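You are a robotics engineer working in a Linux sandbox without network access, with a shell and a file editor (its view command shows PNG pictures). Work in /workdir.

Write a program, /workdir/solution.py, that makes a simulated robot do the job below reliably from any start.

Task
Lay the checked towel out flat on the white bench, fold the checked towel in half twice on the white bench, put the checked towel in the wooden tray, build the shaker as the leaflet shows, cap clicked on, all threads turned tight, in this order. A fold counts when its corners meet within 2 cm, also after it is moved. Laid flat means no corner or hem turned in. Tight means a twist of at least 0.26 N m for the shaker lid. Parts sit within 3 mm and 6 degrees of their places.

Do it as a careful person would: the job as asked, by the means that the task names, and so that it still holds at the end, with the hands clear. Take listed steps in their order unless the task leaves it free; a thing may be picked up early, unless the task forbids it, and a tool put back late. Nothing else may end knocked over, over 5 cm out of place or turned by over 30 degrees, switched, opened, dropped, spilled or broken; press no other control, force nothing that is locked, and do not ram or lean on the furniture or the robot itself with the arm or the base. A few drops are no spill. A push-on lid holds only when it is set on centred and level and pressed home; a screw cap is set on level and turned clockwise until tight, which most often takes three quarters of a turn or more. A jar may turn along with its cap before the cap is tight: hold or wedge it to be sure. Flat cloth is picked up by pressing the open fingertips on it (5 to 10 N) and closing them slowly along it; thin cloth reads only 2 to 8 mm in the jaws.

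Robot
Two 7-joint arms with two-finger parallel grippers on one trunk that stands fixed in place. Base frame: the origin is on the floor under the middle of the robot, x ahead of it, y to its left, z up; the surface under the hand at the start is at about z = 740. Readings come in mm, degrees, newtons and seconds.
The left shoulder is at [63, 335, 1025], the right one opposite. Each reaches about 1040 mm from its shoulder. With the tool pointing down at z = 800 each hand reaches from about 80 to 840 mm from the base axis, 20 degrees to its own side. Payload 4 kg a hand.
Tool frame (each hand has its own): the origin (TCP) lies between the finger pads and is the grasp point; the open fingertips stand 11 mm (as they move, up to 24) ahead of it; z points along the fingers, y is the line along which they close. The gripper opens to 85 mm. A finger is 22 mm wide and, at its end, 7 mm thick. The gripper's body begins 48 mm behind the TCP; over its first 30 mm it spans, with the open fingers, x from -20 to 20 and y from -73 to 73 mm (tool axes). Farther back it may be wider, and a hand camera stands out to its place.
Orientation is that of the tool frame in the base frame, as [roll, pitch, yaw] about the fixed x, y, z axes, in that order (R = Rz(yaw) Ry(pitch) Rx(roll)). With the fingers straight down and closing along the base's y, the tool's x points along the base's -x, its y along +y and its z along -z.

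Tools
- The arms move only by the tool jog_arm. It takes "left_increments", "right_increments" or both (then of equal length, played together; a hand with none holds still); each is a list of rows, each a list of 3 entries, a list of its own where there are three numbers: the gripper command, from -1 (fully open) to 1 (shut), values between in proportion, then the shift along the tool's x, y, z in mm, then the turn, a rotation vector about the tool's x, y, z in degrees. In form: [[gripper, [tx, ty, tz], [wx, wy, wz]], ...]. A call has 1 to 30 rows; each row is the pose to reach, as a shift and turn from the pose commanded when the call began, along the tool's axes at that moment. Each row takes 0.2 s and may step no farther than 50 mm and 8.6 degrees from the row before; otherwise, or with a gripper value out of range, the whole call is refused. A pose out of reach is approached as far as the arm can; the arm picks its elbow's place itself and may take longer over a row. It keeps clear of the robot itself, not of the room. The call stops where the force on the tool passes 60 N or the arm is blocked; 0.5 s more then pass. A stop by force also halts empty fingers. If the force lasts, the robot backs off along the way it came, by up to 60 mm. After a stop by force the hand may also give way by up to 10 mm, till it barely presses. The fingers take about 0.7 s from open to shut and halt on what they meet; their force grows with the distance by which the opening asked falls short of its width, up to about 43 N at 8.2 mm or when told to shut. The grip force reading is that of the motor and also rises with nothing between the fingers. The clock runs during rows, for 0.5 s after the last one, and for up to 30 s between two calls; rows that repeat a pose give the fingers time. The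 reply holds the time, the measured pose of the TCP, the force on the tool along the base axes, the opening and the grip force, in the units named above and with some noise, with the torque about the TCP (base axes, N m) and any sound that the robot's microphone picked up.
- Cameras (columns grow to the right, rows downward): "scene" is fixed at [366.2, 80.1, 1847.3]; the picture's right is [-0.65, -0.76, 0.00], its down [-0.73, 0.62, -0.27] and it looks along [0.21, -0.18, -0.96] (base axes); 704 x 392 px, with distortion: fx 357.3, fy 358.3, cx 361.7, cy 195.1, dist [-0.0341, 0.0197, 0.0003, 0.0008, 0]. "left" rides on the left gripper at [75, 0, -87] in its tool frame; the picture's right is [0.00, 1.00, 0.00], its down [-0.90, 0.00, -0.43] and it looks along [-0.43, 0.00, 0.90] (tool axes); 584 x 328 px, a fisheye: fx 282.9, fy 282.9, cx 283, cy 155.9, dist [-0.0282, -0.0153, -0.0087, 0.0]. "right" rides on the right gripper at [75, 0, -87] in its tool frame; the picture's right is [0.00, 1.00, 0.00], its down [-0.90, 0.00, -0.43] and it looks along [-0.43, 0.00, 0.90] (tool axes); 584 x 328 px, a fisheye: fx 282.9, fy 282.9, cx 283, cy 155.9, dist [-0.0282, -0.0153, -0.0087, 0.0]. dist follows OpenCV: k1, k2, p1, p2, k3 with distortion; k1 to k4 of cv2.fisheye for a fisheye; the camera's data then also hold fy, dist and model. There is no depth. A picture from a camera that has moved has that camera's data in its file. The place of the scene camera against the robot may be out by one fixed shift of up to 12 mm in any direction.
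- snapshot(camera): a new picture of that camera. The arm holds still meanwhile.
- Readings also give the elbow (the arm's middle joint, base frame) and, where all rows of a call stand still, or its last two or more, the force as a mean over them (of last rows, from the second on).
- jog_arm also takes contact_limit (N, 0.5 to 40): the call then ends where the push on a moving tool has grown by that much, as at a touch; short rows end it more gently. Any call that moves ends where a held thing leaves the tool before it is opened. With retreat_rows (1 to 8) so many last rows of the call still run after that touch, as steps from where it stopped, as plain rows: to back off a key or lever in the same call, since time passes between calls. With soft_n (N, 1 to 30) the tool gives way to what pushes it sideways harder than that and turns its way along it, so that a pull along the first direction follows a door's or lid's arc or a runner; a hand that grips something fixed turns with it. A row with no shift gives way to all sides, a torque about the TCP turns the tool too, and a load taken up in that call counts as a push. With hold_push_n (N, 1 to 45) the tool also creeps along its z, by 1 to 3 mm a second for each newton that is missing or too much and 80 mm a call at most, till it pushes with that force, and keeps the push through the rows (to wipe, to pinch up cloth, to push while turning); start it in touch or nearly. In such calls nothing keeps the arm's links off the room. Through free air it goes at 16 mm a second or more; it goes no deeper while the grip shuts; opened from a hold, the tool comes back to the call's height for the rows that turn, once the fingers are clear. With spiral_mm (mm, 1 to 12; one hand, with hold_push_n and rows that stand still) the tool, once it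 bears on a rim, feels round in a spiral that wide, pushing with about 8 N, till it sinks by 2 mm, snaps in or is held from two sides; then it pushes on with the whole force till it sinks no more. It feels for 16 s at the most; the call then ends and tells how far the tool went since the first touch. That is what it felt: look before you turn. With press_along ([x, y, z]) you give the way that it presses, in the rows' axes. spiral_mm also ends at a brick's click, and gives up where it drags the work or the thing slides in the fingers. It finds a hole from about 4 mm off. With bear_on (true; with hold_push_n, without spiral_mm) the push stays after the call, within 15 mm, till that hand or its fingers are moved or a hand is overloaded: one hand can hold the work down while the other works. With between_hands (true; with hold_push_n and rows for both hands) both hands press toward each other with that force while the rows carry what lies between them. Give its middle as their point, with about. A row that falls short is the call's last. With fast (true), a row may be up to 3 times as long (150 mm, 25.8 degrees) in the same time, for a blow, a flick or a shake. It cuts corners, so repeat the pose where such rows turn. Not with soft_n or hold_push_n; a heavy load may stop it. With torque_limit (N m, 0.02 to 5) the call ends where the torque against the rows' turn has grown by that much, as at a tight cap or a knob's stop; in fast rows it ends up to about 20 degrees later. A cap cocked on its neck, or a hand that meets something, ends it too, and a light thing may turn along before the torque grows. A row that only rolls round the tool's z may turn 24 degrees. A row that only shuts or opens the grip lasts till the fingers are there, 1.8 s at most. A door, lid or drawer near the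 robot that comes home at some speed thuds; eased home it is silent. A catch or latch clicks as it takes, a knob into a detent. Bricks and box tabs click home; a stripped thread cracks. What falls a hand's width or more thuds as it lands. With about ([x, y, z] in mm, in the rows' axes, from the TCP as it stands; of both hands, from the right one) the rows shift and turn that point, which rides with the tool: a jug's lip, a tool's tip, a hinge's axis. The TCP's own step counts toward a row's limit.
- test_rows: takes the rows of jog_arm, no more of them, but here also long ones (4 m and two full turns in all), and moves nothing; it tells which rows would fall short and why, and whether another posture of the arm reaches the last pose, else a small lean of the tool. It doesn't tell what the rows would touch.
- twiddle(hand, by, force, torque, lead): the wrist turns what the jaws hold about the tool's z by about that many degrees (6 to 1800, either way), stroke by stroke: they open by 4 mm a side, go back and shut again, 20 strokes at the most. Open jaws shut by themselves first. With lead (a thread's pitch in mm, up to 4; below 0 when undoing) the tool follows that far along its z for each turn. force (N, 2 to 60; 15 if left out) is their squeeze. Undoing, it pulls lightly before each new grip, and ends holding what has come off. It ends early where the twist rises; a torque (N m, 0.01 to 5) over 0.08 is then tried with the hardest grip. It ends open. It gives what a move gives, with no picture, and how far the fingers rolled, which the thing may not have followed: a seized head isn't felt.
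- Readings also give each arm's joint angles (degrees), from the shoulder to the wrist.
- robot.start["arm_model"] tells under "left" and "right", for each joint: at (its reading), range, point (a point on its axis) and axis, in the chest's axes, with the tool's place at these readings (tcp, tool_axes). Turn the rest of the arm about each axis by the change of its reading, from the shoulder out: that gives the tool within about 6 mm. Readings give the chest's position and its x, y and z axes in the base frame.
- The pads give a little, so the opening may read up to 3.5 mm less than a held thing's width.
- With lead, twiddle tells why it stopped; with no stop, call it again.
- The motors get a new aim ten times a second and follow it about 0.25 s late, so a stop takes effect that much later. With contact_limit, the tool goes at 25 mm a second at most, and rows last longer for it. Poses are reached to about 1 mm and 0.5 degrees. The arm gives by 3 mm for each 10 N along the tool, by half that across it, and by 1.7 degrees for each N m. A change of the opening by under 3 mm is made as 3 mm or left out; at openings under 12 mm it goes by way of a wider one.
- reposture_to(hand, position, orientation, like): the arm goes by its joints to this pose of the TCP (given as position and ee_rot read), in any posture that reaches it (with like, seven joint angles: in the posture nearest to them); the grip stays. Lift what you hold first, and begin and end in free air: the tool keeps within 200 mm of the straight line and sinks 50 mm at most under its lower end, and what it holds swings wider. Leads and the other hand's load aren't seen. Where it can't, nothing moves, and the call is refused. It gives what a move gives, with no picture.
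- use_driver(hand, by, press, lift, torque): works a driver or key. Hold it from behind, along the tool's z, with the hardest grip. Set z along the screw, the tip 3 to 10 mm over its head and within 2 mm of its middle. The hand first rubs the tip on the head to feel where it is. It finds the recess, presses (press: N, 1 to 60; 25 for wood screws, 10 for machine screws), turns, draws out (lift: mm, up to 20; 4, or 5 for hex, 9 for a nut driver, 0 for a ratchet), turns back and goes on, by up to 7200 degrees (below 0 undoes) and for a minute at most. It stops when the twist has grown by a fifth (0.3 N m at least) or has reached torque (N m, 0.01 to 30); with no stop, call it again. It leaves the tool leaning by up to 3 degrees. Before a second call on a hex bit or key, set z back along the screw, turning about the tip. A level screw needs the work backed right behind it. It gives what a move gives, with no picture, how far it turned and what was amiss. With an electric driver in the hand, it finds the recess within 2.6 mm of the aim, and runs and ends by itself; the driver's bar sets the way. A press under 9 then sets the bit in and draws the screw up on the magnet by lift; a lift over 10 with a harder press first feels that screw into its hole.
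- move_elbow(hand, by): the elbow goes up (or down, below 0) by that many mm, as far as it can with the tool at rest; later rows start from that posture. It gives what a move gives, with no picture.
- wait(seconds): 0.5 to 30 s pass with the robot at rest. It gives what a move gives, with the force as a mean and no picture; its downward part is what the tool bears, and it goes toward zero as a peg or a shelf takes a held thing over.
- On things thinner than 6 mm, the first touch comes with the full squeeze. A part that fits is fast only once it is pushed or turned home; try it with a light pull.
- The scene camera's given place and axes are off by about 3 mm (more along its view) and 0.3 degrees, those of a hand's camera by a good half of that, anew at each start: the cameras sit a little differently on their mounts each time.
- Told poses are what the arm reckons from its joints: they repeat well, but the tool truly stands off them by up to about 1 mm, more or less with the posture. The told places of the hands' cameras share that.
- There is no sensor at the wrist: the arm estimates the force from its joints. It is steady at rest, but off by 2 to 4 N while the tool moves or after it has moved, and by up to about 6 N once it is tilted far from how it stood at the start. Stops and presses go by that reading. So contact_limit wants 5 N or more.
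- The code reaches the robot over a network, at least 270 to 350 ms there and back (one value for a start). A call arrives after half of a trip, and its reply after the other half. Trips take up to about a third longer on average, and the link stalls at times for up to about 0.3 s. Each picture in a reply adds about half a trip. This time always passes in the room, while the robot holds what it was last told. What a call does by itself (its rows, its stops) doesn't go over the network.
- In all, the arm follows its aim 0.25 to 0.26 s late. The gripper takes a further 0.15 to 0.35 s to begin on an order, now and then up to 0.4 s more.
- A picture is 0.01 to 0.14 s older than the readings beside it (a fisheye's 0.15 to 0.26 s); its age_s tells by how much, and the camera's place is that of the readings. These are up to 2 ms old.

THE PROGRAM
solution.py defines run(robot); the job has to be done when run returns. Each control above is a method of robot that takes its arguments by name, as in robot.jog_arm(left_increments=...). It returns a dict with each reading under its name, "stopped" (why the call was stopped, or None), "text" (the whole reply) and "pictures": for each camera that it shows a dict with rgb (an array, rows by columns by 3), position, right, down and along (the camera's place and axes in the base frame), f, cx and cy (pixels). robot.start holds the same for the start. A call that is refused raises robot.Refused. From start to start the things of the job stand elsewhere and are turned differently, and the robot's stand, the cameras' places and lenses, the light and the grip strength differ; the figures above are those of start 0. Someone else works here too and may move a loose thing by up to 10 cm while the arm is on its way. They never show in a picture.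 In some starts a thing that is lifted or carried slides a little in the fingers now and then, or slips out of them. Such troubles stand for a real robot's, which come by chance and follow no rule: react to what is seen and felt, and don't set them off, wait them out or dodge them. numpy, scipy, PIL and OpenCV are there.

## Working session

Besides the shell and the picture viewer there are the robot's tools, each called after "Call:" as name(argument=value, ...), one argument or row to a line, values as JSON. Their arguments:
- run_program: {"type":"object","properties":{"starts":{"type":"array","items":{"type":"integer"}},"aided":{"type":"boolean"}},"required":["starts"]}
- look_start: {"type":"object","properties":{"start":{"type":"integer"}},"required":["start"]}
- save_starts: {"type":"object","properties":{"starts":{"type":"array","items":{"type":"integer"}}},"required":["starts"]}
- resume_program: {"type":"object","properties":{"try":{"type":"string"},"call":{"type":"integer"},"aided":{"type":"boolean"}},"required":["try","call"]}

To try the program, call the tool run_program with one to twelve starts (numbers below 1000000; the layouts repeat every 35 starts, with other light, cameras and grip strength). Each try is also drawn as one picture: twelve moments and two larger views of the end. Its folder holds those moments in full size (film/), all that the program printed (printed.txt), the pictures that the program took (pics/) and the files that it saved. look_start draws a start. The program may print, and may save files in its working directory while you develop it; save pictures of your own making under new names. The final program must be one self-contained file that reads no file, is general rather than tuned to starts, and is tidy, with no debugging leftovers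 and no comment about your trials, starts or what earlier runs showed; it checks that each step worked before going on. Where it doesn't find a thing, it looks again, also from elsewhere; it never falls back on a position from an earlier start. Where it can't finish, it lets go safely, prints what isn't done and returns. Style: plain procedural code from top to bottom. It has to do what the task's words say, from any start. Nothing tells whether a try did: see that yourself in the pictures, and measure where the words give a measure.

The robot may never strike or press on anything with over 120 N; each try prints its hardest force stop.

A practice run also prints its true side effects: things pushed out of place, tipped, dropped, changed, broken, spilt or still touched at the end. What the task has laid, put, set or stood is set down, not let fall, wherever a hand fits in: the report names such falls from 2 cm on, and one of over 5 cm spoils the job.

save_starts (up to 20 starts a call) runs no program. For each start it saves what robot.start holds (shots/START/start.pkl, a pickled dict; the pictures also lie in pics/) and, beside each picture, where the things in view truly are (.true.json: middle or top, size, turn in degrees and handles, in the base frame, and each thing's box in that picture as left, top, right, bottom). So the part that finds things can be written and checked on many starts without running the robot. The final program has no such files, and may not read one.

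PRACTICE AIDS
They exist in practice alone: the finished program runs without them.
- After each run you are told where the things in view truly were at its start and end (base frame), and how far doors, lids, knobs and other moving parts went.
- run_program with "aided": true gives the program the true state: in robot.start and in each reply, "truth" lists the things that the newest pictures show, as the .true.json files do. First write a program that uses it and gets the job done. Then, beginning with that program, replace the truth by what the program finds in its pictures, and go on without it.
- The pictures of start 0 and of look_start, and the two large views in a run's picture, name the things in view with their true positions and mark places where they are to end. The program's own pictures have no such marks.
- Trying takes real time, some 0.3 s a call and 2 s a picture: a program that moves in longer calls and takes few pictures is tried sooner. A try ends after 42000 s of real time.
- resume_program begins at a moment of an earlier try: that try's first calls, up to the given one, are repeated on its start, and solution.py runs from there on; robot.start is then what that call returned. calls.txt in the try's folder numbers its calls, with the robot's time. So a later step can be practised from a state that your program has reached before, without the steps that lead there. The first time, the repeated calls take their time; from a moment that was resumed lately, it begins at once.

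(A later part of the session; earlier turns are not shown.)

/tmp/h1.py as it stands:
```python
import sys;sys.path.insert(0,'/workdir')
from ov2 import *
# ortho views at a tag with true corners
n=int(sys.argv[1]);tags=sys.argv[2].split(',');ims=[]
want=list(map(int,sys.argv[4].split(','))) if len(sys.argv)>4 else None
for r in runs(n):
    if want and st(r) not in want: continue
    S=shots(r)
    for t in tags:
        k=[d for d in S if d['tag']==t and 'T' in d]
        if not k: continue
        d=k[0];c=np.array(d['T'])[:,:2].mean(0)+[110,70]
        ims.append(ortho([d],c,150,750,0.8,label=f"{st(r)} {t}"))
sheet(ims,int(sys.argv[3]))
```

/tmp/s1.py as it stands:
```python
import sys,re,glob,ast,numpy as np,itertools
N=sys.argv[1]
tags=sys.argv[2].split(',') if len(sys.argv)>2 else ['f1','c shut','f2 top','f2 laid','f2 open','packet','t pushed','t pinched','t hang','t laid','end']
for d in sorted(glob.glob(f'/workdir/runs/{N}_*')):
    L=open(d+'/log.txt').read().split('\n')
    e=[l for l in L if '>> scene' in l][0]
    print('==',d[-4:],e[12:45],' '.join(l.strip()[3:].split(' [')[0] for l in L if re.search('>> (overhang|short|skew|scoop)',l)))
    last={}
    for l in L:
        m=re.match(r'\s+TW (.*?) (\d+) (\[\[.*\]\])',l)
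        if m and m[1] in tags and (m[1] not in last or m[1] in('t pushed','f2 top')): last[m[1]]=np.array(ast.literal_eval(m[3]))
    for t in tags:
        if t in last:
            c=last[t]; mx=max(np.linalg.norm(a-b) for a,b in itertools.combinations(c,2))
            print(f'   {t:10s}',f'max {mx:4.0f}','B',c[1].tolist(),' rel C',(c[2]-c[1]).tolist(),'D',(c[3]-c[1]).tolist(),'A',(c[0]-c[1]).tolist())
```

```bash
cd /workdir; ls runs | grep 043; ls runs/043_start1052/pics | wc -l; ls /tmp/s1.py; python3 /tmp/s1.py 043 "f2 laid,f2 open,t pushed,t pinched,t laid,end" | grep -vE "f2 laid" | cut -c1-150
```

```text
040_start1043
043_start1052
043_start1054
043_start1055
043_start1056
043_start1058
043_start1062
043_start1074
043_start1076
043_start1077
043_start1081
043_start1083
043_start1084
124
/tmp/s1.py
== 1052  [ 594. -200.] 383.1 [836, 844] ( overhang 2.3 scoop 4.7 short 22 short 22 short 3 overhang 4.7
   f2 open    max   17 B [404, -220, 741]  rel C [-2, -1, 2] D [-10, 4, 3] A [-10, 10, 10]
   t pushed   max   17 B [365, -213, 741]  rel C [-2, -1, 1] D [-10, 4, 2] A [-9, 11, 10]
   t pinched  max   19 B [373, -210, 765]  rel C [-2, 0, 4] D [-8, 4, 12] A [-8, 10, 14]
   t laid     max   19 B [599, 81, 776]  rel C [-1, -1, 4] D [-4, 4, 13] A [-3, 10, 16]
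   end        max   16 B [581, 81, 747]  rel C [0, 0, 2] D [-7, 4, 3] A [-7, 12, 7]
== 1054  [539. -97.] 329.5 [773, 805] (ar overhang 2.4 scoop 3.5 short 22 short 22 short 5 overhang 4.5
   f2 open    max   11 B [351, -105, 741]  rel C [1, 0, 2] D [5, -5, 3] A [0, 5, 5]
   t pushed   max   11 B [310, -116, 737]  rel C [1, 0, 2] D [6, -4, 8] A [0, 5, 10]
   t pinched  max   12 B [318, -114, 764]  rel C [0, 1, 2] D [1, -5, 1] A [0, 3, 10]
   t laid     max   11 B [498, 151, 774]  rel C [0, 1, 1] D [2, -4, 1] A [1, 4, 9]
   end        max   14 B [483, 146, 747]  rel C [1, 2, 2] D [4, -4, 2] A [-5, 6, 5]
== 1055  [ 590. -149.] 380.7 [826, 850] ( overhang 2.8 scoop 2.4 short 21 short 8 overhang 4.4
   f2 open    max   14 B [380, -166, 741]  rel C [2, -2, 1] D [5, -13, 1] A [7, -9, 4]
   t pushed   max   17 B [361, -161, 733]  rel C [1, -3, 6] D [4, -14, 8] A [5, -10, 11]
   t pinched  max   14 B [368, -160, 768]  rel C [2, -1, 0] D [2, -14, 0] A [4, -10, 1]
   t laid     max   14 B [451, 90, 778]  rel C [1, -1, -1] D [3, -14, 0] A [4, -10, 0]
   end        max   14 B [429, 86, 747]  rel C [4, 1, 2] D [7, -12, 3] A [7, -7, 5]
== 1056  [540. -95.] 329.7 [777, 818] (ar overhang 2.9 scoop 2.9 short 22 short 11 overhang 4.3
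   f2 open    max   11 B [329, -100, 741]  rel C [-1, -5, 2] D [2, -10, 2] A [4, -9, 4]
   t pushed   max   11 B [307, -102, 736]  rel C [-1, -4, 2] D [2, -10, 5] A [4, -8, 7]
   t pinched  max   15 B [315, -101, 768]  rel C [-1, -4, 2] D [1, -11, 2] A [10, -5, 10]
   t laid     max   16 B [468, 189, 778]  rel C [0, -5, 2] D [1, -12, 2] A [13, -6, 8]
   end        max   11 B [449, 185, 747]  rel C [1, -3, 1] D [4, -10, 2] A [4, -6, 5]
== 1058  [ 593. -100.] 380.9 [828, 804] ( overhang 3.7 scoop 3.9 short 22 short 22 short 6 overhang 4.4
   f2 open    max   33 B [396, -110, 741]  rel C [1, -6, 1] D [-7, 19, 5] A [-8, 25, 9]
   t pushed   max   33 B [361, -104, 739]  rel C [0, -6, 2] D [-7, 19, 6] A [-7, 25, 9]
   t pinched  max   28 B [365, -101, 760]  rel C [-1, -4, 1] D [-2, 12, 16] A [-4, 16, 21]
   t laid     max   30 B [491, 188, 770]  rel C [-1, -5, -1] D [2, 12, 13] A [2, 17, 19]
   end        max   27 B [479, 187, 747]  rel C [3, -5, 1] D [-3, 12, 4] A [-5, 20, 8]
== 1062  [539. -95.] 330.6 [772, 731] (ar overhang 2.5 scoop 2.5 short 22 short 16 overhang 4.5
   f2 open    max   13 B [337, -117, 741]  rel C [-1, -2, 2] D [-3, -2, 3] A [1, 6, 11]
   t pushed   max   13 B [315, -119, 741]  rel C [-2, -2, 1] D [-4, -2, 3] A [0, 6, 11]
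   t pinched  max   15 B [319, -116, 753]  rel C [-4, -2, 5] D [-2, -4, 14] A [1, 3, 15]
   t laid     max   16 B [500, 135, 763]  rel C [-2, -3, 4] D [-1, -4, 13] A [3, 3, 15]
   end        max   10 B [492, 133, 747]  rel C [-1, -1, 2] D [-5, -3, 3] A [-6, 5, 7]
== 1074  [ 490. -144.] 282.0 [730, 697] ( overhang 3.0 scoop 3.0 short 22 short 18 overhang 4.8
   f2 open    max   11 B [285, -156, 741]  rel C [1, -5, 1] D [4, -8, 3] A [3, 1, 10]
   t pushed   max   12 B [264, -159, 741]  rel C [1, -5, 1] D [4, -8, 2] A [3, 1, 10]
   t pinched  max   10 B [277, -157, 765]  rel C [-1, -5, 1] D [0, -8, 4] A [-2, 0, 9]
   t laid     max   10 B [448, 103, 772]  rel C [-1, -5, 1] D [-1, -7, 5] A [-1, 0, 10]
   end        max   14 B [433, 102, 747]  rel C [0, -4, 1] D [-1, -8, 2] A [-6, 4, 8]
== 1076  [ 590. -149.] 383.7 [841, 841] ( overhang 2.8 scoop 6.3 scoop 3.1 short 22 short 18 overhang 4.5
   f2 open    max    8 B [395, -161, 741]  rel C [-1, -3, 2] D [-3, -1, 4] A [-3, 4, 6]
   t pushed   max    7 B [367, -157, 741]  rel C [-1, -3, 2] D [-4, -2, 4] A [-3, 3, 6]
   t pinched  max   13 B [376, -156, 764]  rel C [-1, -2, 2] D [-5, -2, 9] A [-5, 4, 11]
   t laid     max   12 B [550, 86, 773]  rel C [1, -3, 1] D [0, -3, 9] A [-3, 3, 11]
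   end        max   12 B [537, 80, 747]  rel C [1, -2, 2] D [-4, -3, 5] A [-8, 5, 5]
== 1077  [591. -49.] 383.0 [836, 844] (ar overhang 2.4 scoop 2.7 short 22 short 22 short 10 overhang 4.4
   f2 open    max   11 B [398, -53, 741]  rel C [-2, -3, 2] D [4, -9, 5] A [3, -1, 6]
   t pushed   max   12 B [363, -46, 740]  rel C [-2, -3, 2] D [4, -9, 6] A [3, -1, 7]
   t pinched  max   17 B [366, -42, 759]  rel C [-2, -2, 2] D [6, -13, 9] A [9, -6, 13]
   t laid     max   15 B [551, 195, 771]  rel C [3, -1, 4] D [8, -10, 7] A [9, -2, 10]
   end        max   12 B [538, 191, 747]  rel C [3, 0, 2] D [6, -9, 5] A [2, -1, 6]
== 1081  [ 541. -144.] 330.8 [796, 804] ( overhang 2.9 scoop 2.9 short 16 short 8 overhang 4.4
   f2 open    max    6 B [329, -166, 741]  rel C [-1, -3, 2] D [-1, -1, 5] A [0, 2, 6]
   t pushed   max    8 B [312, -164, 739]  rel C [0, -4, 1] D [-1, -1, 5] A [0, 2, 7]
   t pinched  max   10 B [321, -162, 764]  rel C [-2, -2, 4] D [-4, -2, 8] A [-3, 2, 9]
   t laid     max   10 B [488, 123, 772]  rel C [-1, -2, 4] D [-1, -2, 8] A [-1, 1, 10]
   end        max    7 B [472, 119, 747]  rel C [1, -1, 1] D [-1, -2, 4] A [-2, 4, 5]
== 1083  [ 588. -200.] 382.5 [822, 822] ( overhang 2.4 scoop 3.6 short 22 short 22 short 16 overhang 4.1
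   f2 open    max   14 B [403, -218, 741]  rel C [-2, 2, 1] D [-8, 2, 5] A [-6, 10, 8]
   t pushed   max   13 B [359, -213, 736]  rel C [-1, 2, 1] D [-8, 2, 4] A [-6, 10, 5]
   t pinched  max   15 B [369, -211, 768]  rel C [-1, 2, 3] D [-5, 2, 10] A [-5, 9, 11]
   t laid     max   15 B [475, 74, 778]  rel C [0, 2, 3] D [-3, 1, 11] A [-1, 9, 12]
   end        max   12 B [454, 74, 747]  rel C [3, 2, 2] D [-3, 1, 4] A [-1, 11, 5]
== 1084  [588. -48.] 378.6 [824, 816] (ar overhang 2.5 scoop 2.8 short 22 short 18 overhang 4.5
   f2 open    max   15 B [391, -53, 741]  rel C [-2, -5, 1] D [9, -12, 3] A [8, -5, 6]
   t pushed   max   16 B [362, -50, 738]  rel C [-2, -4, 1] D [8, -12, 6] A [7, -5, 8]
   t pinched  max   17 B [369, -48, 766]  rel C [-1, -4, 2] D [8, -15, -1] A [9, -8, 4]
   t laid     max   15 B [564, 226, 776]  rel C [-1, -4, 3] D [4, -14, -5] A [12, -8, 2]
   end        max   22 B [544, 224, 747]  rel C [2, -4, 1] D [15, -15, 4] A [13, -8, 6]
```

```bash
cd /workdir; sed -n '/STEP shaker/,$p' runs/043_start1052/log.txt | grep -vE "TW|TR |LF " | sed -E 's/q \[.*el \[[^]]*\]//' | cut -c1-200 | awk '!/AT (cap|ball|strainer|ring)/' | tail -120
```

```text
    >> hooked [-0.8, -0.4, 1.6]
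208 t 484.0 r [579.9, -202.8, 905.9] [-180, 0, 0] F [0.1, -0.9, 2.4] gap 59.5 23.5  seat/sink stopped in row 5 (right hand): the force on the tool changed by as much as was asked; the commanded pose n
    >> seat lid 883.3 [0.2 0.1]
209 snap right 59.5 seat lid
   AT bottle [580.0, -203.0, 815.0] 0 -125.0 [740.0, 890.0]
   AT lid [580.0, -203.0, 901.0] 0 -172.0 [882.0, 920.0]
210 t 552.2 r [579.9, -201.4, 898.9] [180, 0, -15] F [-1.1, 0.8, 0.2] gap 74.4 0.0  screw_on/twist the twist at the wrist rose to the torque asked for
    !! fingers rolled: 732.0
    !! strokes: 7
211 snap right 74.4 screwed
   AT bottle [580.0, -201.0, 815.0] 0 -131.0 [740.0, 890.0]
   AT lid [580.0, -201.0, 893.0] 0 177.0 [874.0, 912.0]
212 t 554.3 r [579.9, -201.4, 898.9] [180, 0, -15] F [-1.1, 0.7, 0.2] gap 77.2 0.0  screw_on/jaws 
213 t 555.7 r [579.7, -201.2, 971.1] [180, 0, -15] F [-0.1, -0.1, 0.4] gap 77.2 0.1  fit/rise 
214 t 559.7 r [476.5, -559.1, 970.6] [-180, 0, 0] F [0.3, -0.6, 0.8] gap 77.2 0.0  fly/swing 
215 t 561.3 r [476.2, -560.1, 929.4] [-180, 0, 0] F [-0.2, -1.7, 0.4] gap 85.3 0.0  locate/fly 
216 snap right 85.3 close cap
   AT bottle [580.0, -201.0, 815.0] 0 -131.0 [740.0, 890.0]
   AT lid [580.0, -201.0, 893.0] 0 177.0 [874.0, 912.0]
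    >> close cap [ 473.3 -562.1] 2.0
    >> cap pose 0.78 29.3 28.4 27 1.01
217 t 563.4 r [473.3, -562.0, 818.2] [-180, 0, 0] F [0.6, 0.2, 1.9] gap 48.4 0.1  fit/grasp 
218 t 569.1 r [472.7, -562.2, 769.6] [-180, 0, 0] F [-1.1, -0.6, 2.6] gap 48.4 0.0  grasp/sink stopped in row 23 (right hand): the force on the tool changed by as much as was asked; the commanded pose
    >> touch cap 0 True 748.7
219 t 570.4 r [474.2, -562.4, 777.4] [-180, 0, 0] F [-0.7, -0.8, -0.5] gap 48.4 0.0  fit/grasp 
220 t 572.0 r [474.2, -562.5, 778.2] [180, 0, 0] F [-1.0, -1.0, 1.7] gap 26.8 24.2  grasp/jaws 
    >> got cap 26.8
221 t 576.8 r [691.0, -298.2, 783.5] [-180, 0, 0] F [-2.6, -1.5, 0.1] gap 26.8 23.9  set_down/bring 
222 t 578.5 r [690.7, -298.3, 780.9] [-180, 0, 0] F [-2.2, -1.2, 1.5] gap 26.8 23.7  set_down/sink stopped in row 4 (right hand): the force on the tool changed by as much as was asked; the commanded p
223 t 580.0 r [690.8, -298.4, 780.9] [-180, 0, 0] F [-2.0, -1.2, 1.3] gap 48.1 0.1  set_down/jaws 
224 t 581.8 r [690.6, -298.4, 930.3] [-180, 0, 0] F [-0.6, -1.0, 0.9] gap 48.1 0.0  set_down/rise 
225 t 583.5 r [690.9, -298.2, 930.1] [-180, 0, 0] F [-1.0, -0.7, 1.5] gap 85.3 0.1  locate/fly 
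226 snap right 85.3 close cap
   AT bottle [581.0, -220.0, 813.0] 56 -146.0 [738.0, 889.0]
   AT lid [587.0, -285.0, 857.0] 56 -179.0 [818.0, 895.0]
    >> close cap [ 686.9 -298.7] 2.0
    >> cap pose 0.79 28.8 26.6 27 1.01
227 t 585.7 r [686.4, -298.3, 818.8] [180, 0, 0] F [-0.8, -0.4, 1.5] gap 48.1 0.1  fit/grasp 
228 t 591.0 r [687.2, -299.0, 770.1] [180, 0, 0] F [-0.6, -1.6, 3.0] gap 48.1 0.0  grasp/sink stopped in row 22 (right hand): the force on the tool changed by as much as was asked; the commanded pose 
    >> touch cap 0 True 749.2
229 t 592.3 r [686.6, -298.8, 778.4] [180, 0, 0] F [-0.2, -0.4, 0.2] gap 48.1 0.0  fit/grasp 
230 t 594.0 r [686.8, -298.9, 778.5] [180, 0, 0] F [-0.4, -0.8, 1.4] gap 26.8 23.0  grasp/jaws 
    >> got cap 26.8
231 t 597.5 r [579.8, -203.4, 953.3] [180, 0, 0] F [-0.7, -0.8, 2.2] gap 26.8 23.9  fit/bring 
232 t 600.9 r [579.3, -203.2, 920.6] [180, 0, 0] F [1.0, 0.4, 3.3] gap 26.8 24.0  seat/sink 
    >> seat cap 891.3 [-0.6  0.2]
233 snap right 26.8 seat cap
   AT bottle [581.0, -220.0, 813.0] 57 -147.0 [738.0, 889.0]
   AT lid [587.0, -285.0, 856.0] 57 -179.0 [817.0, 895.0]
234 t 604.4 r [581.4, -204.8, 868.5] [179, -1, 0] F [-2.8, -2.4, 15.9] gap 27.6 23.8  click_on/bear 
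235 snap right 27.6 pressed
   AT bottle [581.0, -220.0, 804.0] 67 -154.0 [737.0, 871.0]
   AT lid [588.0, -292.0, 835.0] 67 -178.0 [796.0, 873.0]
236 t 606.4 r [581.4, -203.4, 863.6] [180, -1, 0] F [-0.1, -1.4, 6.7] gap 40.3 0.0  click_on/jaws 
237 t 608.7 r [578.5, -203.0, 957.0] [180, 0, 0] F [-2.2, -0.8, 0.7] gap 40.3 0.1  click_on/press_cap 
238 t 609.8 r [579.0, -203.4, 960.1] [180, 0, 0] F [-2.5, -0.8, 0.0] gap 40.3 0.2  click_on/press_cap 
239 t 611.5 r [579.6, -202.6, 960.1] [180, 0, 0] F [-2.3, -1.0, 0.5] gap 0.0 17.4  press_cap/jaws 
240 t 614.8 r [579.3, -203.1, 931.9] [180, 0, 0] F [-0.7, 0.7, 3.6] gap 0.0 17.0  press_cap/sink 
241 t 616.6 r [579.0, -202.8, 925.8] [180, 0, 0] F [-0.8, -0.4, 2.9] gap 0.0 16.5  click_on/press_cap 
242 t 618.5 r [579.5, -202.8, 911.4] [180, 0, 0] F [-0.3, 0.6, 2.5] gap 0.0 17.2  click_on/press_cap 
243 t 620.5 r [578.9, -202.9, 897.4] [180, 0, 0] F [-0.6, 0.1, 3.0] gap 0.0 17.1  click_on/press_cap 
244 t 622.3 r [578.7, -202.8, 883.1] [180, 0, 0] F [-1.5, 0.8, 3.4] gap 0.0 17.7  click_on/press_cap 
245 t 624.2 r [578.3, -202.4, 869.0] [180, 0, 0] F [-0.7, -0.2, 2.2] gap 0.0 16.8  click_on/press_cap 
246 t 626.0 r [579.1, -202.7, 857.2] [180, 0, 0] F [-1.7, -1.0, 7.9] gap 0.0 17.2  click_on/press_cap 
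247 t 627.9 r [578.9, -201.9, 850.0] [180, -1, 0] F [-4.1, -1.1, 17.2] gap 0.0 17.1  click_on/press_cap 
248 t 629.8 r [578.8, -201.8, 844.8] [180, 0, 0] F [-7.4, -1.6, 25.9] gap 0.0 17.5  click_on/press_cap 
249 snap right 0.0 pressed again
   AT bottle [581.0, -221.0, 797.0] 74 -159.0 [736.0, 857.0]
   AT lid [589.0, -296.0, 818.0] 74 -177.0 [780.0, 856.0]
250 t 632.8 r [577.5, -203.6, 870.7] [180, 0, 0] F [-2.2, 0.3, 0.6] gap 0.0 16.7  click_on/press_cap 
251 t 634.8 r [579.3, -203.5, 959.9] [180, 0, 0] F [-1.1, -1.0, 1.1] gap 0.0 17.2  click_on/press_cap 
252 t 635.9 r [579.6, -202.0, 960.5] [180, 0, 0] F [-1.6, -1.6, 1.4] gap 0.0 16.7  click_on/press_cap 
253 t 637.1 r [579.5, -202.1, 960.4] [180, 0, 0] F [-1.7, -1.6, 1.5] gap 0.0 16.7  press_cap/jaws 
254 t 640.3 r [580.0, -202.4, 931.8] [180, 0, 0] F [-2.6, -1.1, 3.3] gap 0.0 17.0  press_cap/sink 
255 t 642.2 r [579.9, -202.5, 926.0] [180, 0, 0] F [-2.0, -0.9, 3.5] gap 0.0 17.0  click_on/press_cap 
256 t 644.0 r [579.5, -202.0, 912.1] [180, 0, 0] F [-2.1, 0.3, 2.7] gap 0.0 17.0  click_on/press_cap 
257 t 645.9 r [578.7, -202.8, 897.8] [180, 0, 0] F [-0.9, -0.2, 1.8] gap 0.0 17.0  click_on/press_cap 
258 t 647.8 r [579.1, -202.4, 883.4] [180, 0, 0] F [-2.0, -0.1, 1.2] gap 0.0 17.2  click_on/press_cap 
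259 t 649.7 r [579.4, -202.3, 868.2] [180, 0, 0] F [-1.7, 0.1, 1.0] gap 0.0 17.5  click_on/press_cap 
260 t 651.6 r [579.4, -202.1, 858.5] [180, 0, 0] F [-3.3, -1.2, 11.1] gap 0.0 17.5  click_on/press_cap 
261 t 653.5 r [578.9, -201.0, 849.9] [180, 0, 0] F [-4.2, -0.7, 16.7] gap 0.0 16.6  click_on/press_cap 
262 t 655.4 r [578.7, -201.2, 845.0] [180, 0, 0] F [-7.0, -1.3, 25.2] gap 0.0 16.9  click_on/press_cap 
263 snap right 0.0 pressed again
   AT bottle [581.0, -220.0, 796.0] 74 -159.0 [736.0, 856.0]
   AT lid [589.0, -294.0, 818.0] 74 -177.0 [780.0, 856.0]
264 t 658.4 r [577.9, -202.5, 871.3] [180, 0, 0] F [-1.0, -1.1, -0.7] gap 0.0 17.0  click_on/press_cap 
265 t 660.5 r [579.1, -202.9, 959.9] [180, 0, 0] F [-0.1, 0.1, 0.5] gap 0.0 16.6  click_on/press_cap 
266 t 661.5 r [579.2, -202.7, 959.5] [180, 0, 0] F [-0.1, 0.1, 0.4] gap 0.0 17.1  click_on/press_cap 
267 t 662.6 r [579.2, -202.7, 959.7] [180, 0, 0] F [-0.1, 0.1, 0.4] gap 0.0 17.2  press_cap/jaws 
268 t 665.9 r [579.7, -203.4, 932.0] [180, 0, 0] F [-0.2, -0.3, 2.6] gap 0.0 17.6  press_cap/sink 
269 t 667.7 r [579.9, -203.4, 926.4] [180, 0, 0] F [-0.8, -1.0, 2.7] gap 0.0 17.4  click_on/press_cap 
270 t 669.6 r [579.6, -203.1, 911.9] [180, 0, 0] F [-2.3, -0.5, 2.7] gap 0.0 17.6  click_on/press_cap 
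271 t 671.4 r [579.0, -203.0, 897.1] [180, 0, 0] F [-2.2, -1.1, 2.7] gap 0.0 17.1  click_on/press_cap 
272 t 673.3 r [579.2, -203.9, 882.7] [180, 0, 0] F [-2.0, 0.2, 2.0] gap 0.0 16.6  click_on/press_cap 
273 t 675.2 r [578.4, -203.5, 868.0] [180, 0, 0] F [-1.6, 0.7, 2.0] gap 0.0 17.5  click_on/press_cap 
274 t 677.0 r [579.1, -203.7, 858.9] [180, 0, 0] F [-4.9, -0.5, 12.2] gap 0.0 17.2  click_on/press_cap 
275 t 678.9 r [578.5, -202.1, 850.5] [180, 0, 0] F [-6.3, 0.4, 16.9] gap 0.0 17.0  click_on/press_cap 
276 t 680.8 r [578.4, -202.1, 845.3] [180, 0, 0] F [-9.7, 0.3, 25.4] gap 0.0 17.1  click_on/press_cap 
277 snap right 0.0 pressed again
   AT bottle [581.0, -220.0, 796.0] 74 -160.0 [736.0, 856.0]
   AT lid [588.0, -294.0, 818.0] 74 -177.0 [780.0, 856.0]
278 t 683.9 r [577.3, -203.6, 871.5] [180, 0, 0] F [-2.9, -0.7, 1.8] gap 0.0 17.0  click_on/press_cap 
    !! EXC Traceback (most recent call last):
  File "solution.py", line 1866, in dev_run
    cap_trial() if v.get("CAPS") else trial_run(v) if v.get("ring") or v.get("lid") else build_shaker()
                                                                                         ~~~~~~~~~~~~^^
  File "solution.py", line 1671, in build_shaker
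    fit("cap", click_on)
    ~~~^^^^^^^^^^^^^^^^^
  File "solution.py", line 1568, in fit
    if finish(name, grip):
       ~~~~~~^^^^^^^^^^^^
  File "solution.py", line 1650, in click_on
    raise Trouble("the cap was not heard to click")
<run_path>.Trouble: the cap was not heard to click

279 t 685.3 r [577.5, -203.5, 871.5] [180, 0, 0] F [-2.8, -0.9, 1.7] gap 24.7 0.0  let_go_safely/jaws 
280 t 687.3 r [576.9, -203.2, 971.7] [180, 0, 0] F [0.5, -1.2, 0.8] gap 24.7 0.1  dev_run/let_go_safely 
281 t 689.2 l [579.3, -195.2, 805.2] [180, 60, 95] F [2.4, 0.5, 0.2] gap 81.6 0.0  let_go_safely/jaws 
282 t 691.1 l [574.1, -135.7, 867.6] [180, 60, 95] F [0.7, -1.1, 1.3] gap 81.6 0.1  dev_run/let_go_safely 
```

```bash
cd /workdir; sed -n '/STEP shaker/,$p' runs/043_start1084/log.txt | grep -vE "TW|TR |LF " | sed -E 's/q \[.*el \[[^]]*\]//' | cut -c1-200 | awk '!/AT (cap|ball|strainer|bottle|lid)/' | head -130
```

```text
    >> STEP shaker 301.7
133 t 304.4 l [580.5, 329.2, 999.7] [-180, 0, -90] F [0.8, -0.5, 0.0] gap 85.2 0.2  build_shaker/stand_bottle 
134 t 306.6 r [539.1, -271.8, 1009.8] [180, 0, 0] F [0.9, -0.7, -0.2] gap 85.2 0.0  survey/fly 
135 snap right 85.2 survey
   AT ring [533.0, -394.0, 751.0] 16 -104.0 [737.0, 766.0]
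136 t 310.0 r [668.4, -311.2, 1010.3] [-180, -20, 0] F [0.1, -1.1, -2.0] gap 85.2 0.1  fly/swing 
137 t 311.1 r [668.6, -311.0, 1009.8] [180, -20, 0] F [-0.2, -0.9, -1.8] gap 85.2 0.2  survey/fly 
138 snap right 85.2 survey
   AT ring [533.0, -394.0, 751.0] 16 -104.0 [737.0, 766.0]
    >> seen strainer [ 562. -265.] 2.4
    >> seen ball [ 469. -266.] 2.6
    >> seen ring [ 522. -388.] 1.9
    >> seen lid [ 428. -361.] 1.9
    >> seen cap [ 729. -388.] 2.0
    >> seen bottle (array([ 677.3949662 , -328.69511012,  817.        ]), 0, 0)
139 t 314.2 r [677.3, -329.2, 990.8] [-180, 0, 0] F [-0.4, 1.2, 0.2] gap 85.2 0.2  locate_bottle/fly 
140 snap right 85.2 close bottle
   AT ring [533.0, -394.0, 751.0] 16 -104.0 [737.0, 766.0]
    >> close bottle (array([ 675.80320332, -327.71304123,  817.        ]), 0, 0)
141 t 316.1 r [676.2, -327.0, 924.6] [-180, 0, 0] F [0.0, 0.0, 0.1] gap 85.2 0.1  stand_bottle/shift_bottle 
142 t 319.6 r [676.3, -327.9, 857.9] [-180, 0, 0] F [0.3, -0.4, 1.7] gap 85.2 0.1  stand_bottle/shift_bottle 
143 t 321.5 r [676.4, -328.6, 859.2] [-180, 0, 0] F [0.5, -0.6, 1.9] gap 62.5 22.2  shift_bottle/jaws 
144 t 325.7 r [580.7, -50.4, 871.6] [-180, 0, 0] F [0.2, 0.3, -1.2] gap 58.0 24.4  shift_bottle/bring 
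145 t 328.6 r [580.6, -50.6, 854.5] [-180, 0, 0] F [-0.1, -0.8, 0.7] gap 58.0 23.1  shift_bottle/sink stopped in row 10 (right hand): the force on the tool changed by as much as was asked; the command
146 t 330.2 r [580.6, -50.6, 854.5] [180, 0, 0] F [-0.5, -1.3, 0.0] gap 85.2 0.0  shift_bottle/jaws 
147 t 332.0 r [580.6, -51.2, 989.8] [180, 0, 0] F [0.5, -1.2, -1.3] gap 85.2 0.0  shift_bottle/rise 
148 t 333.0 r [581.0, -49.8, 990.1] [-180, 0, 0] F [0.4, -1.3, -1.6] gap 85.2 0.1  locate_bottle/fly 
149 snap right 85.2 close bottle
   AT ring [533.0, -394.0, 751.0] 16 -104.0 [737.0, 766.0]
    >> close bottle (array([585.04787457, -48.8203672 , 817.        ]), 0, 0)
150 t 341.8 l [579.3, 138.8, 929.6] [180, 60, 95] F [-1.0, -0.4, 0.9] gap 85.2 0.0  hold_bottle/swing 
151 t 344.2 l [574.1, 24.5, 843.6] [-180, 60, 95] F [-1.8, 1.6, 0.8] gap 85.2 0.1  stand_bottle/hold_bottle 
152 t 346.2 l [579.9, -45.8, 802.9] [-180, 60, 95] F [0.7, 1.3, 1.0] gap 85.2 0.0  stand_bottle/hold_bottle 
153 t 349.0 l [579.6, -46.1, 803.3] [-180, 60, 95] F [0.6, 1.5, 0.9] gap 57.5 23.3  hold_bottle/jaws 
154 t 352.0 r [469.1, -266.3, 969.9] [-180, 0, 0] F [1.1, 1.2, -0.3] gap 85.2 0.1  fly/swing 
155 t 353.0 r [469.8, -265.9, 930.4] [-180, 0, 0] F [0.2, -0.8, 0.3] gap 85.2 0.1  locate/fly 
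156 snap right 85.2 close ball
   AT ring [533.0, -394.0, 751.0] 16 -104.0 [737.0, 766.0]
    >> close ball [ 469.9 -266.1] 2.8
157 t 355.0 r [469.8, -266.7, 815.7] [180, 0, 0] F [0.2, 0.1, 0.7] gap 60.5 0.0  fit/grasp 
158 t 360.3 r [470.1, -266.8, 766.7] [180, 0, 0] F [0.1, -1.2, 1.6] gap 60.5 0.1  grasp/sink stopped in row 23 (right hand): the force on the tool changed by as much as was asked; the commanded pose n
    >> touch ball 0 True 748.2
159 t 361.5 r [469.6, -266.5, 775.8] [180, 0, 0] F [1.1, -1.3, -1.7] gap 60.5 0.0  fit/grasp 
160 t 363.1 r [469.5, -266.5, 775.6] [180, 0, 0] F [1.1, -1.2, -1.8] gap 37.5 23.8  grasp/jaws 
    >> got ball 37.5
161 t 367.4 r [579.8, -51.7, 951.5] [-180, 0, 0] F [1.0, -1.7, -0.7] gap 37.5 24.4  fit/bring 
162 t 371.2 r [580.3, -51.8, 914.5] [-180, 0, 0] F [0.3, -0.1, -0.5] gap 37.5 23.4  drop_in/sink 
163 t 372.7 r [580.3, -51.8, 914.6] [-180, 0, 0] F [0.2, -0.1, -0.5] gap 51.5 0.0  drop_in/jaws 
    !! heard: thud
164 t 373.9 r [580.0, -51.9, 970.3] [-180, 0, 0] F [0.4, -0.2, -2.5] gap 51.5 0.0  fit/rise 
165 t 376.1 r [561.8, -264.0, 970.3] [-180, 0, 0] F [0.3, 0.2, 0.0] gap 51.5 0.0  fly/swing 
166 t 377.6 r [562.3, -264.8, 930.0] [-180, 0, 0] F [0.8, 0.2, -1.2] gap 85.2 0.1  locate/fly 
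167 snap right 85.2 close strainer
   AT ring [533.0, -394.0, 751.0] 16 -104.0 [737.0, 765.0]
    >> close strainer [ 561.5 -264.5] 2.2
168 t 379.5 r [561.2, -264.2, 821.9] [-180, 0, 0] F [0.0, -0.4, -0.2] gap 24.0 0.0  fit/grasp 
169 t 383.0 r [560.7, -264.6, 796.0] [-180, 0, 0] F [-0.1, 0.2, 0.6] gap 24.0 0.1  grasp/sink stopped in row 13 (right hand): the force on the tool changed by as much as was asked; the commanded pose 
    >> touch strainer 0 True 750.4
170 t 384.2 r [562.0, -265.0, 798.2] [-180, 0, 0] F [-0.5, 0.4, -2.5] gap 24.0 0.1  fit/grasp 
171 t 385.6 r [561.8, -265.0, 798.0] [-180, 0, 0] F [-0.7, 0.5, -2.5] gap 9.2 23.5  grasp/jaws 
    >> got strainer 9.2
172 t 389.4 r [580.5, -50.9, 971.3] [180, 0, 0] F [-0.8, -1.3, -0.4] gap 9.2 23.6  fit/bring 
173 t 395.3 r [581.2, -51.5, 918.0] [180, 0, 0] F [0.0, -0.2, 0.3] gap 9.2 23.7  seat/sink stopped in row 25 (right hand): the force on the tool changed by as much as was asked; the commanded pose now
    >> seat strainer 870.4 [0.9 0.3]
174 snap right 9.2 seat strainer
   AT ring [533.0, -394.0, 751.0] 16 -104.0 [737.0, 765.0]
175 t 397.2 r [580.2, -51.0, 918.0] [180, 0, 0] F [-0.7, -1.0, 0.2] gap 16.0 0.0  set_on/jaws 
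176 t 398.4 r [580.1, -51.5, 969.6] [-180, 0, 0] F [0.3, -0.2, -1.7] gap 16.0 0.0  fit/rise 
177 t 400.4 r [580.9, -50.1, 1039.0] [180, 0, 0] F [-0.1, 0.1, -1.5] gap 85.2 0.1  true_up_camera/fly 
178 snap right 85.2 bias
   AT ring [533.0, -394.0, 751.0] 16 -104.0 [737.0, 765.0]
    >> bias [2.8 1.7] 2.2
179 t 403.7 r [522.4, -387.6, 969.8] [180, 0, 0] F [1.2, -0.3, -0.1] gap 85.2 0.1  fly/swing 
180 t 404.9 r [522.0, -387.4, 930.5] [-180, 0, 0] F [-0.6, -0.1, -0.7] gap 85.2 0.0  locate/fly 
181 snap right 85.2 close ring
   AT ring [533.0, -394.0, 751.0] 16 -104.0 [737.0, 765.0]
    >> close ring [ 519.2 -389.1] 2.9
182 t 407.6 r [519.6, -389.2, 810.6] [180, 0, 0] F [-0.2, -1.3, -1.2] gap 80.5 0.1  fit/grasp 
183 t 413.0 r [519.8, -389.7, 760.6] [-180, 0, 0] F [-0.6, -0.6, 1.0] gap 80.5 0.6  grasp/sink stopped in row 23 (right hand): the force on the tool changed by as much as was asked; the commanded pose
    >> touch ring 0 True 748.2
184 t 414.4 r [519.6, -388.9, 768.2] [180, 0, 0] F [-0.1, 0.8, -2.0] gap 80.5 0.0  fit/grasp 
185 t 416.8 r [520.1, -388.9, 772.2] [-180, 0, 0] F [0.1, -0.4, 6.5] gap 5.2 21.7  grasp/jaws 
    >> got ring 5.2
186 t 419.2 r [519.8, -389.0, 772.4] [180, 0, 0] F [0.7, 0.4, -1.6] gap 80.8 0.0  grasp/jaws 
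187 t 421.5 r [518.7, -388.5, 924.7] [180, 0, 0] F [1.4, 0.3, -0.8] gap 80.8 0.1  fit/grasp 
188 t 423.1 r [519.4, -389.0, 930.3] [180, 0, 0] F [0.8, 0.5, -2.2] gap 85.2 0.0  locate/fly 
189 snap right 85.2 close ring
   AT ring [529.0, -426.0, 744.0] 0 -129.0 [740.0, 748.0]
    >> close ring [ 520.1 -415.1] 3.0
190 t 425.1 r [520.7, -414.7, 809.7] [-180, 0, -10] F [0.1, -1.1, -0.4] gap 80.5 0.0  fit/grasp 
191 t 430.5 r [520.4, -415.5, 760.7] [-180, 0, -10] F [-0.2, -0.8, 0.9] gap 80.5 0.1  grasp/sink stopped in row 23 (right hand): the force on the tool changed by as much as was asked; the commanded po
    >> touch ring -10 True 748.3
192 t 431.7 r [519.7, -414.4, 767.3] [180, 0, -10] F [0.3, 0.0, -0.9] gap 80.5 0.2  fit/grasp 
193 t 433.6 r [521.0, -414.2, 772.2] [-180, 0, -10] F [-0.4, -0.5, 6.9] gap 5.5 22.0  grasp/jaws 
    >> got ring 5.5
194 t 436.0 r [520.9, -414.5, 772.3] [-180, 0, -10] F [0.4, -1.2, -1.3] gap 80.8 0.1  grasp/jaws 
    !! heard: thud
195 t 437.8 r [519.1, -414.2, 926.5] [180, 0, -10] F [0.9, -0.8, -0.9] gap 80.8 0.1  fit/grasp 
196 t 439.6 r [520.3, -415.2, 928.5] [-180, 0, 0] F [0.7, 0.2, -1.2] gap 85.2 0.1  locate/fly 
197 snap right 85.2 close ring
    >> close ring [ 481.7 -467.1] 0.1
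198 t 441.1 r [521.1, -415.4, 970.5] [180, 0, 0] F [1.1, -0.2, -0.9] gap 85.2 0.0  survey/fly 
199 t 443.8 r [538.9, -271.6, 1009.4] [-180, 0, 0] F [-0.5, -1.2, -1.4] gap 85.2 0.0  fly/swing 
200 t 444.8 r [538.4, -271.3, 1010.7] [180, 0, 0] F [-0.3, -1.2, -1.5] gap 85.2 0.0  survey/fly 
201 snap right 85.2 survey
202 t 447.4 r [668.4, -311.3, 1009.4] [-180, -20, 0] F [-0.6, -1.4, -0.8] gap 85.2 0.1  fly/swing 
203 t 448.5 r [668.7, -311.5, 1010.3] [-180, -20, 0] F [-0.5, -0.9, -1.1] gap 85.2 0.2  survey/fly 
204 snap right 85.2 survey
    >> seen ring [ 640. -531.] 0.2
    >> seen lid [ 422. -411.] 1.8
    >> seen cap [ 729. -388.] 2.0
205 t 451.8 r [508.4, -117.9, 1010.2] [180, 0, 0] F [0.6, -1.4, 0.5] gap 85.2 0.0  fly/swing 
206 t 452.9 r [508.1, -119.2, 1009.7] [-180, 0, 0] F [0.9, -1.0, 1.0] gap 85.2 0.1  survey/fly 
207 snap right 85.2 survey
    >> seen ring [ 640. -531.] 0.2
    >> seen lid [ 422. -411.] 1.8
    >> seen cap [ 729. -388.] 2.0
208 t 456.8 r [699.0, -139.4, 1009.6] [-180, -10, 0] F [-0.1, -0.5, -0.7] gap 85.2 0.0  fly/swing 
209 t 457.9 r [698.0, -138.0, 1010.5] [-180, -10, 0] F [0.0, -0.8, -1.6] gap 85.2 0.0  survey/fly 
210 snap right 85.2 survey
    >> seen ring [ 640. -531.] 0.2
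    >> seen lid [ 422. -411.] 1.8
    >> seen cap [ 729. -388.] 2.0
211 t 463.7 r [469.0, -377.8, 1010.4] [-180, 0, 0] F [0.7, -0.8, -0.6] gap 85.2 0.2  fly/swing 
212 t 464.7 r [468.4, -379.0, 1009.1] [-180, 0, 0] F [1.2, -0.8, -0.4] gap 85.2 0.1  survey/fly 
213 snap right 85.2 survey
    >> seen ring [ 640. -531.] 0.2
    >> seen lid [ 422. -411.] 1.8
    >> seen cap [ 729. -388.] 2.0
    !! EXC Traceback (most recent call last):
```

```bash
cd /workdir; for s in 1058 1052; do echo == $s; sed -n '/STEP the second/,/STEP putting/p' runs/043_start$s/log.txt | grep -E ">>|TW|!!" | cut -c1-200; done; python3 /tmp/h1.py 43 packet 4
```

```text
== 1058
    >> STEP the second fold 143.5
    >> left side 4
   TW under 66 [[372, 53, 776], [366, -243, 741], [369, -253, 741], [368, 49, 774]] 0.53 776.0
    >> overhang 3.7
   TW c shut 68 [[373, 49, 779], [363, -238, 740], [363, -245, 741], [371, 47, 778]] 0.51 779.0
   TW rod 72 [[384, 30, 833], [357, -229, 736], [357, -236, 737], [383, 29, 831]] 0.48 834.0
    >> rod end moved [-2.  2.]
   TW scoop 75 [[384, 30, 833], [357, -229, 736], [357, -236, 737], [383, 29, 831]] 0.48 834.0
    >> scoop 3.9
   TW scooped 79 [[384, 30, 833], [361, -220, 739], [362, -227, 740], [383, 29, 831]] 0.44 834.0
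   TW f2 top 83 [[397, 39, 905], [397, -118, 741], [398, -124, 742], [396, 38, 902]] 0.32 907.0
   TW f2 top 84 [[397, 39, 905], [397, -118, 741], [398, -124, 742], [396, 39, 902]] 0.32 907.0
    >> base [420.08788967 -89.38118342] [618.36592992 -99.30070726]
    >> corners [ 394. -120.] [ 620. -131.]
    >> corners [ 394. -120.] [ 620. -131.]
    >> corners [ 394. -120.] [ 620. -131.]
   TW f2 pull 88 [[403, -43, 834], [397, -111, 741], [397, -117, 742], [403, -42, 831]] 0.27 864.0
   TW f2 pull 89 [[403, -43, 834], [397, -111, 741], [397, -117, 742], [403, -42, 831]] 0.27 864.0
    >> outer [[46.0, 4.0], [186.0, -9.0]]
    >> corners [ 394. -112.] [ 620. -144.]
   TW f2 pull 91 [[403, -68, 807], [397, -111, 741], [397, -117, 742], [402, -66, 804]] 0.26 833.0
   TW f2 pull 92 [[403, -68, 808], [397, -111, 741], [397, -117, 742], [402, -66, 804]] 0.26 833.0
    >> outer [[44.0, 0.0], [204.0, 0.0]]
    >> corners [ 394. -112.] [ 620. -143.]
   TW f2 low 94 [[404, -84, 790], [397, -111, 741], [397, -116, 742], [403, -83, 786]] 0.25 805.0
    >> corners [ 394. -108.] [ 620. -143.]
   TW f2 low 96 [[404, -87, 783], [396, -110, 741], [397, -116, 742], [403, -85, 779]] 0.25 784.0
    >> corners [ 394. -102.] [ 620. -143.]
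   TW f2 laid 98 [[403, -82, 782], [396, -110, 741], [397, -116, 742], [403, -80, 778]] 0.25 782.0
   TW f2 far off 100 [[400, -82, 780], [396, -110, 741], [397, -116, 742], [399, -80, 776]] 0.27 780.0
   TW f2 open 102 [[388, -85, 750], [396, -110, 741], [397, -116, 742], [389, -91, 746]] 0.28 767.0
   TW packet 105 [[388, -85, 750], [396, -110, 741], [397, -116, 742], [389, -91, 746]] 0.28 767.0
    >> packet [1 4 4 4 4 4 0 0]
    >> STEP putting the towel in the tray 228.2
== 1052
    >> STEP the second fold 125.0
    >> left side -2
   TW under 51 [[373, -49, 783], [368, -344, 741], [370, -352, 741], [372, -53, 779]] 0.53 783.0
    >> overhang 2.3
   TW c shut 53 [[373, -51, 780], [367, -343, 741], [365, -346, 742], [374, -52, 781]] 0.51 781.0
   TW rod 57 [[384, -71, 837], [367, -342, 741], [365, -344, 742], [385, -72, 837]] 0.47 837.0
    >> rod end moved [-2.  5.]
   TW scoop 60 [[384, -72, 836], [367, -342, 741], [365, -344, 742], [385, -72, 837]] 0.47 837.0
    >> scoop 4.7
   TW scooped 64 [[384, -71, 836], [370, -335, 741], [368, -337, 743], [385, -72, 837]] 0.45 837.0
   TW f2 top 68 [[396, -62, 908], [405, -228, 741], [403, -229, 743], [398, -63, 908]] 0.32 908.0
   TW f2 top 69 [[396, -62, 908], [405, -228, 741], [403, -229, 743], [398, -63, 908]] 0.32 908.0
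    >> base [ 423.05022509 -192.82589149] [ 628.69556027 -194.97143337]
    >> corners [ 398. -225.] [ 631. -227.]
    >> corners [ 398. -225.] [ 631. -227.]
    >> corners [ 398. -225.] [ 631. -227.]
   TW f2 pull 73 [[405, -149, 836], [404, -222, 741], [402, -223, 743], [407, -150, 836]] 0.27 862.0
   TW f2 pull 74 [[405, -149, 836], [404, -222, 741], [402, -223, 743], [407, -150, 836]] 0.27 862.0
    >> outer [[45.0, 1.0], [192.0, -7.0]]
    >> corners [ 398. -221.] [ 631. -235.]
   TW f2 pull 76 [[403, -176, 810], [404, -222, 741], [402, -223, 743], [405, -177, 809]] 0.27 831.0
   TW f2 pull 77 [[403, -176, 810], [404, -222, 741], [402, -223, 743], [405, -177, 810]] 0.27 831.0
    >> outer [[44.0, 0.0], [210.0, -0.0]]
    >> corners [ 398. -221.] [ 631. -235.]
   TW f2 low 79 [[402, -189, 796], [404, -222, 741], [402, -223, 743], [404, -190, 795]] 0.27 803.0
    >> corners [ 398. -220.] [ 631. -235.]
   TW f2 low 81 [[403, -195, 788], [404, -220, 741], [402, -221, 743], [404, -195, 788]] 0.27 791.0
    >> corners [ 398. -218.] [ 631. -235.]
   TW f2 laid 83 [[403, -194, 787], [404, -220, 741], [402, -221, 743], [404, -195, 787]] 0.27 789.0
   TW f2 far off 85 [[400, -195, 786], [404, -220, 741], [402, -221, 743], [402, -196, 786]] 0.27 789.0
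   TW f2 open 87 [[394, -210, 751], [404, -220, 741], [402, -221, 743], [394, -216, 744]] 0.28 765.0
   TW packet 90 [[394, -210, 751], [404, -220, 741], [402, -221, 743], [394, -216, 744]] 0.28 765.0
    >> packet [4 4 4 4 4 0 0 0]
    >> STEP putting the towel in the tray 213.2
```

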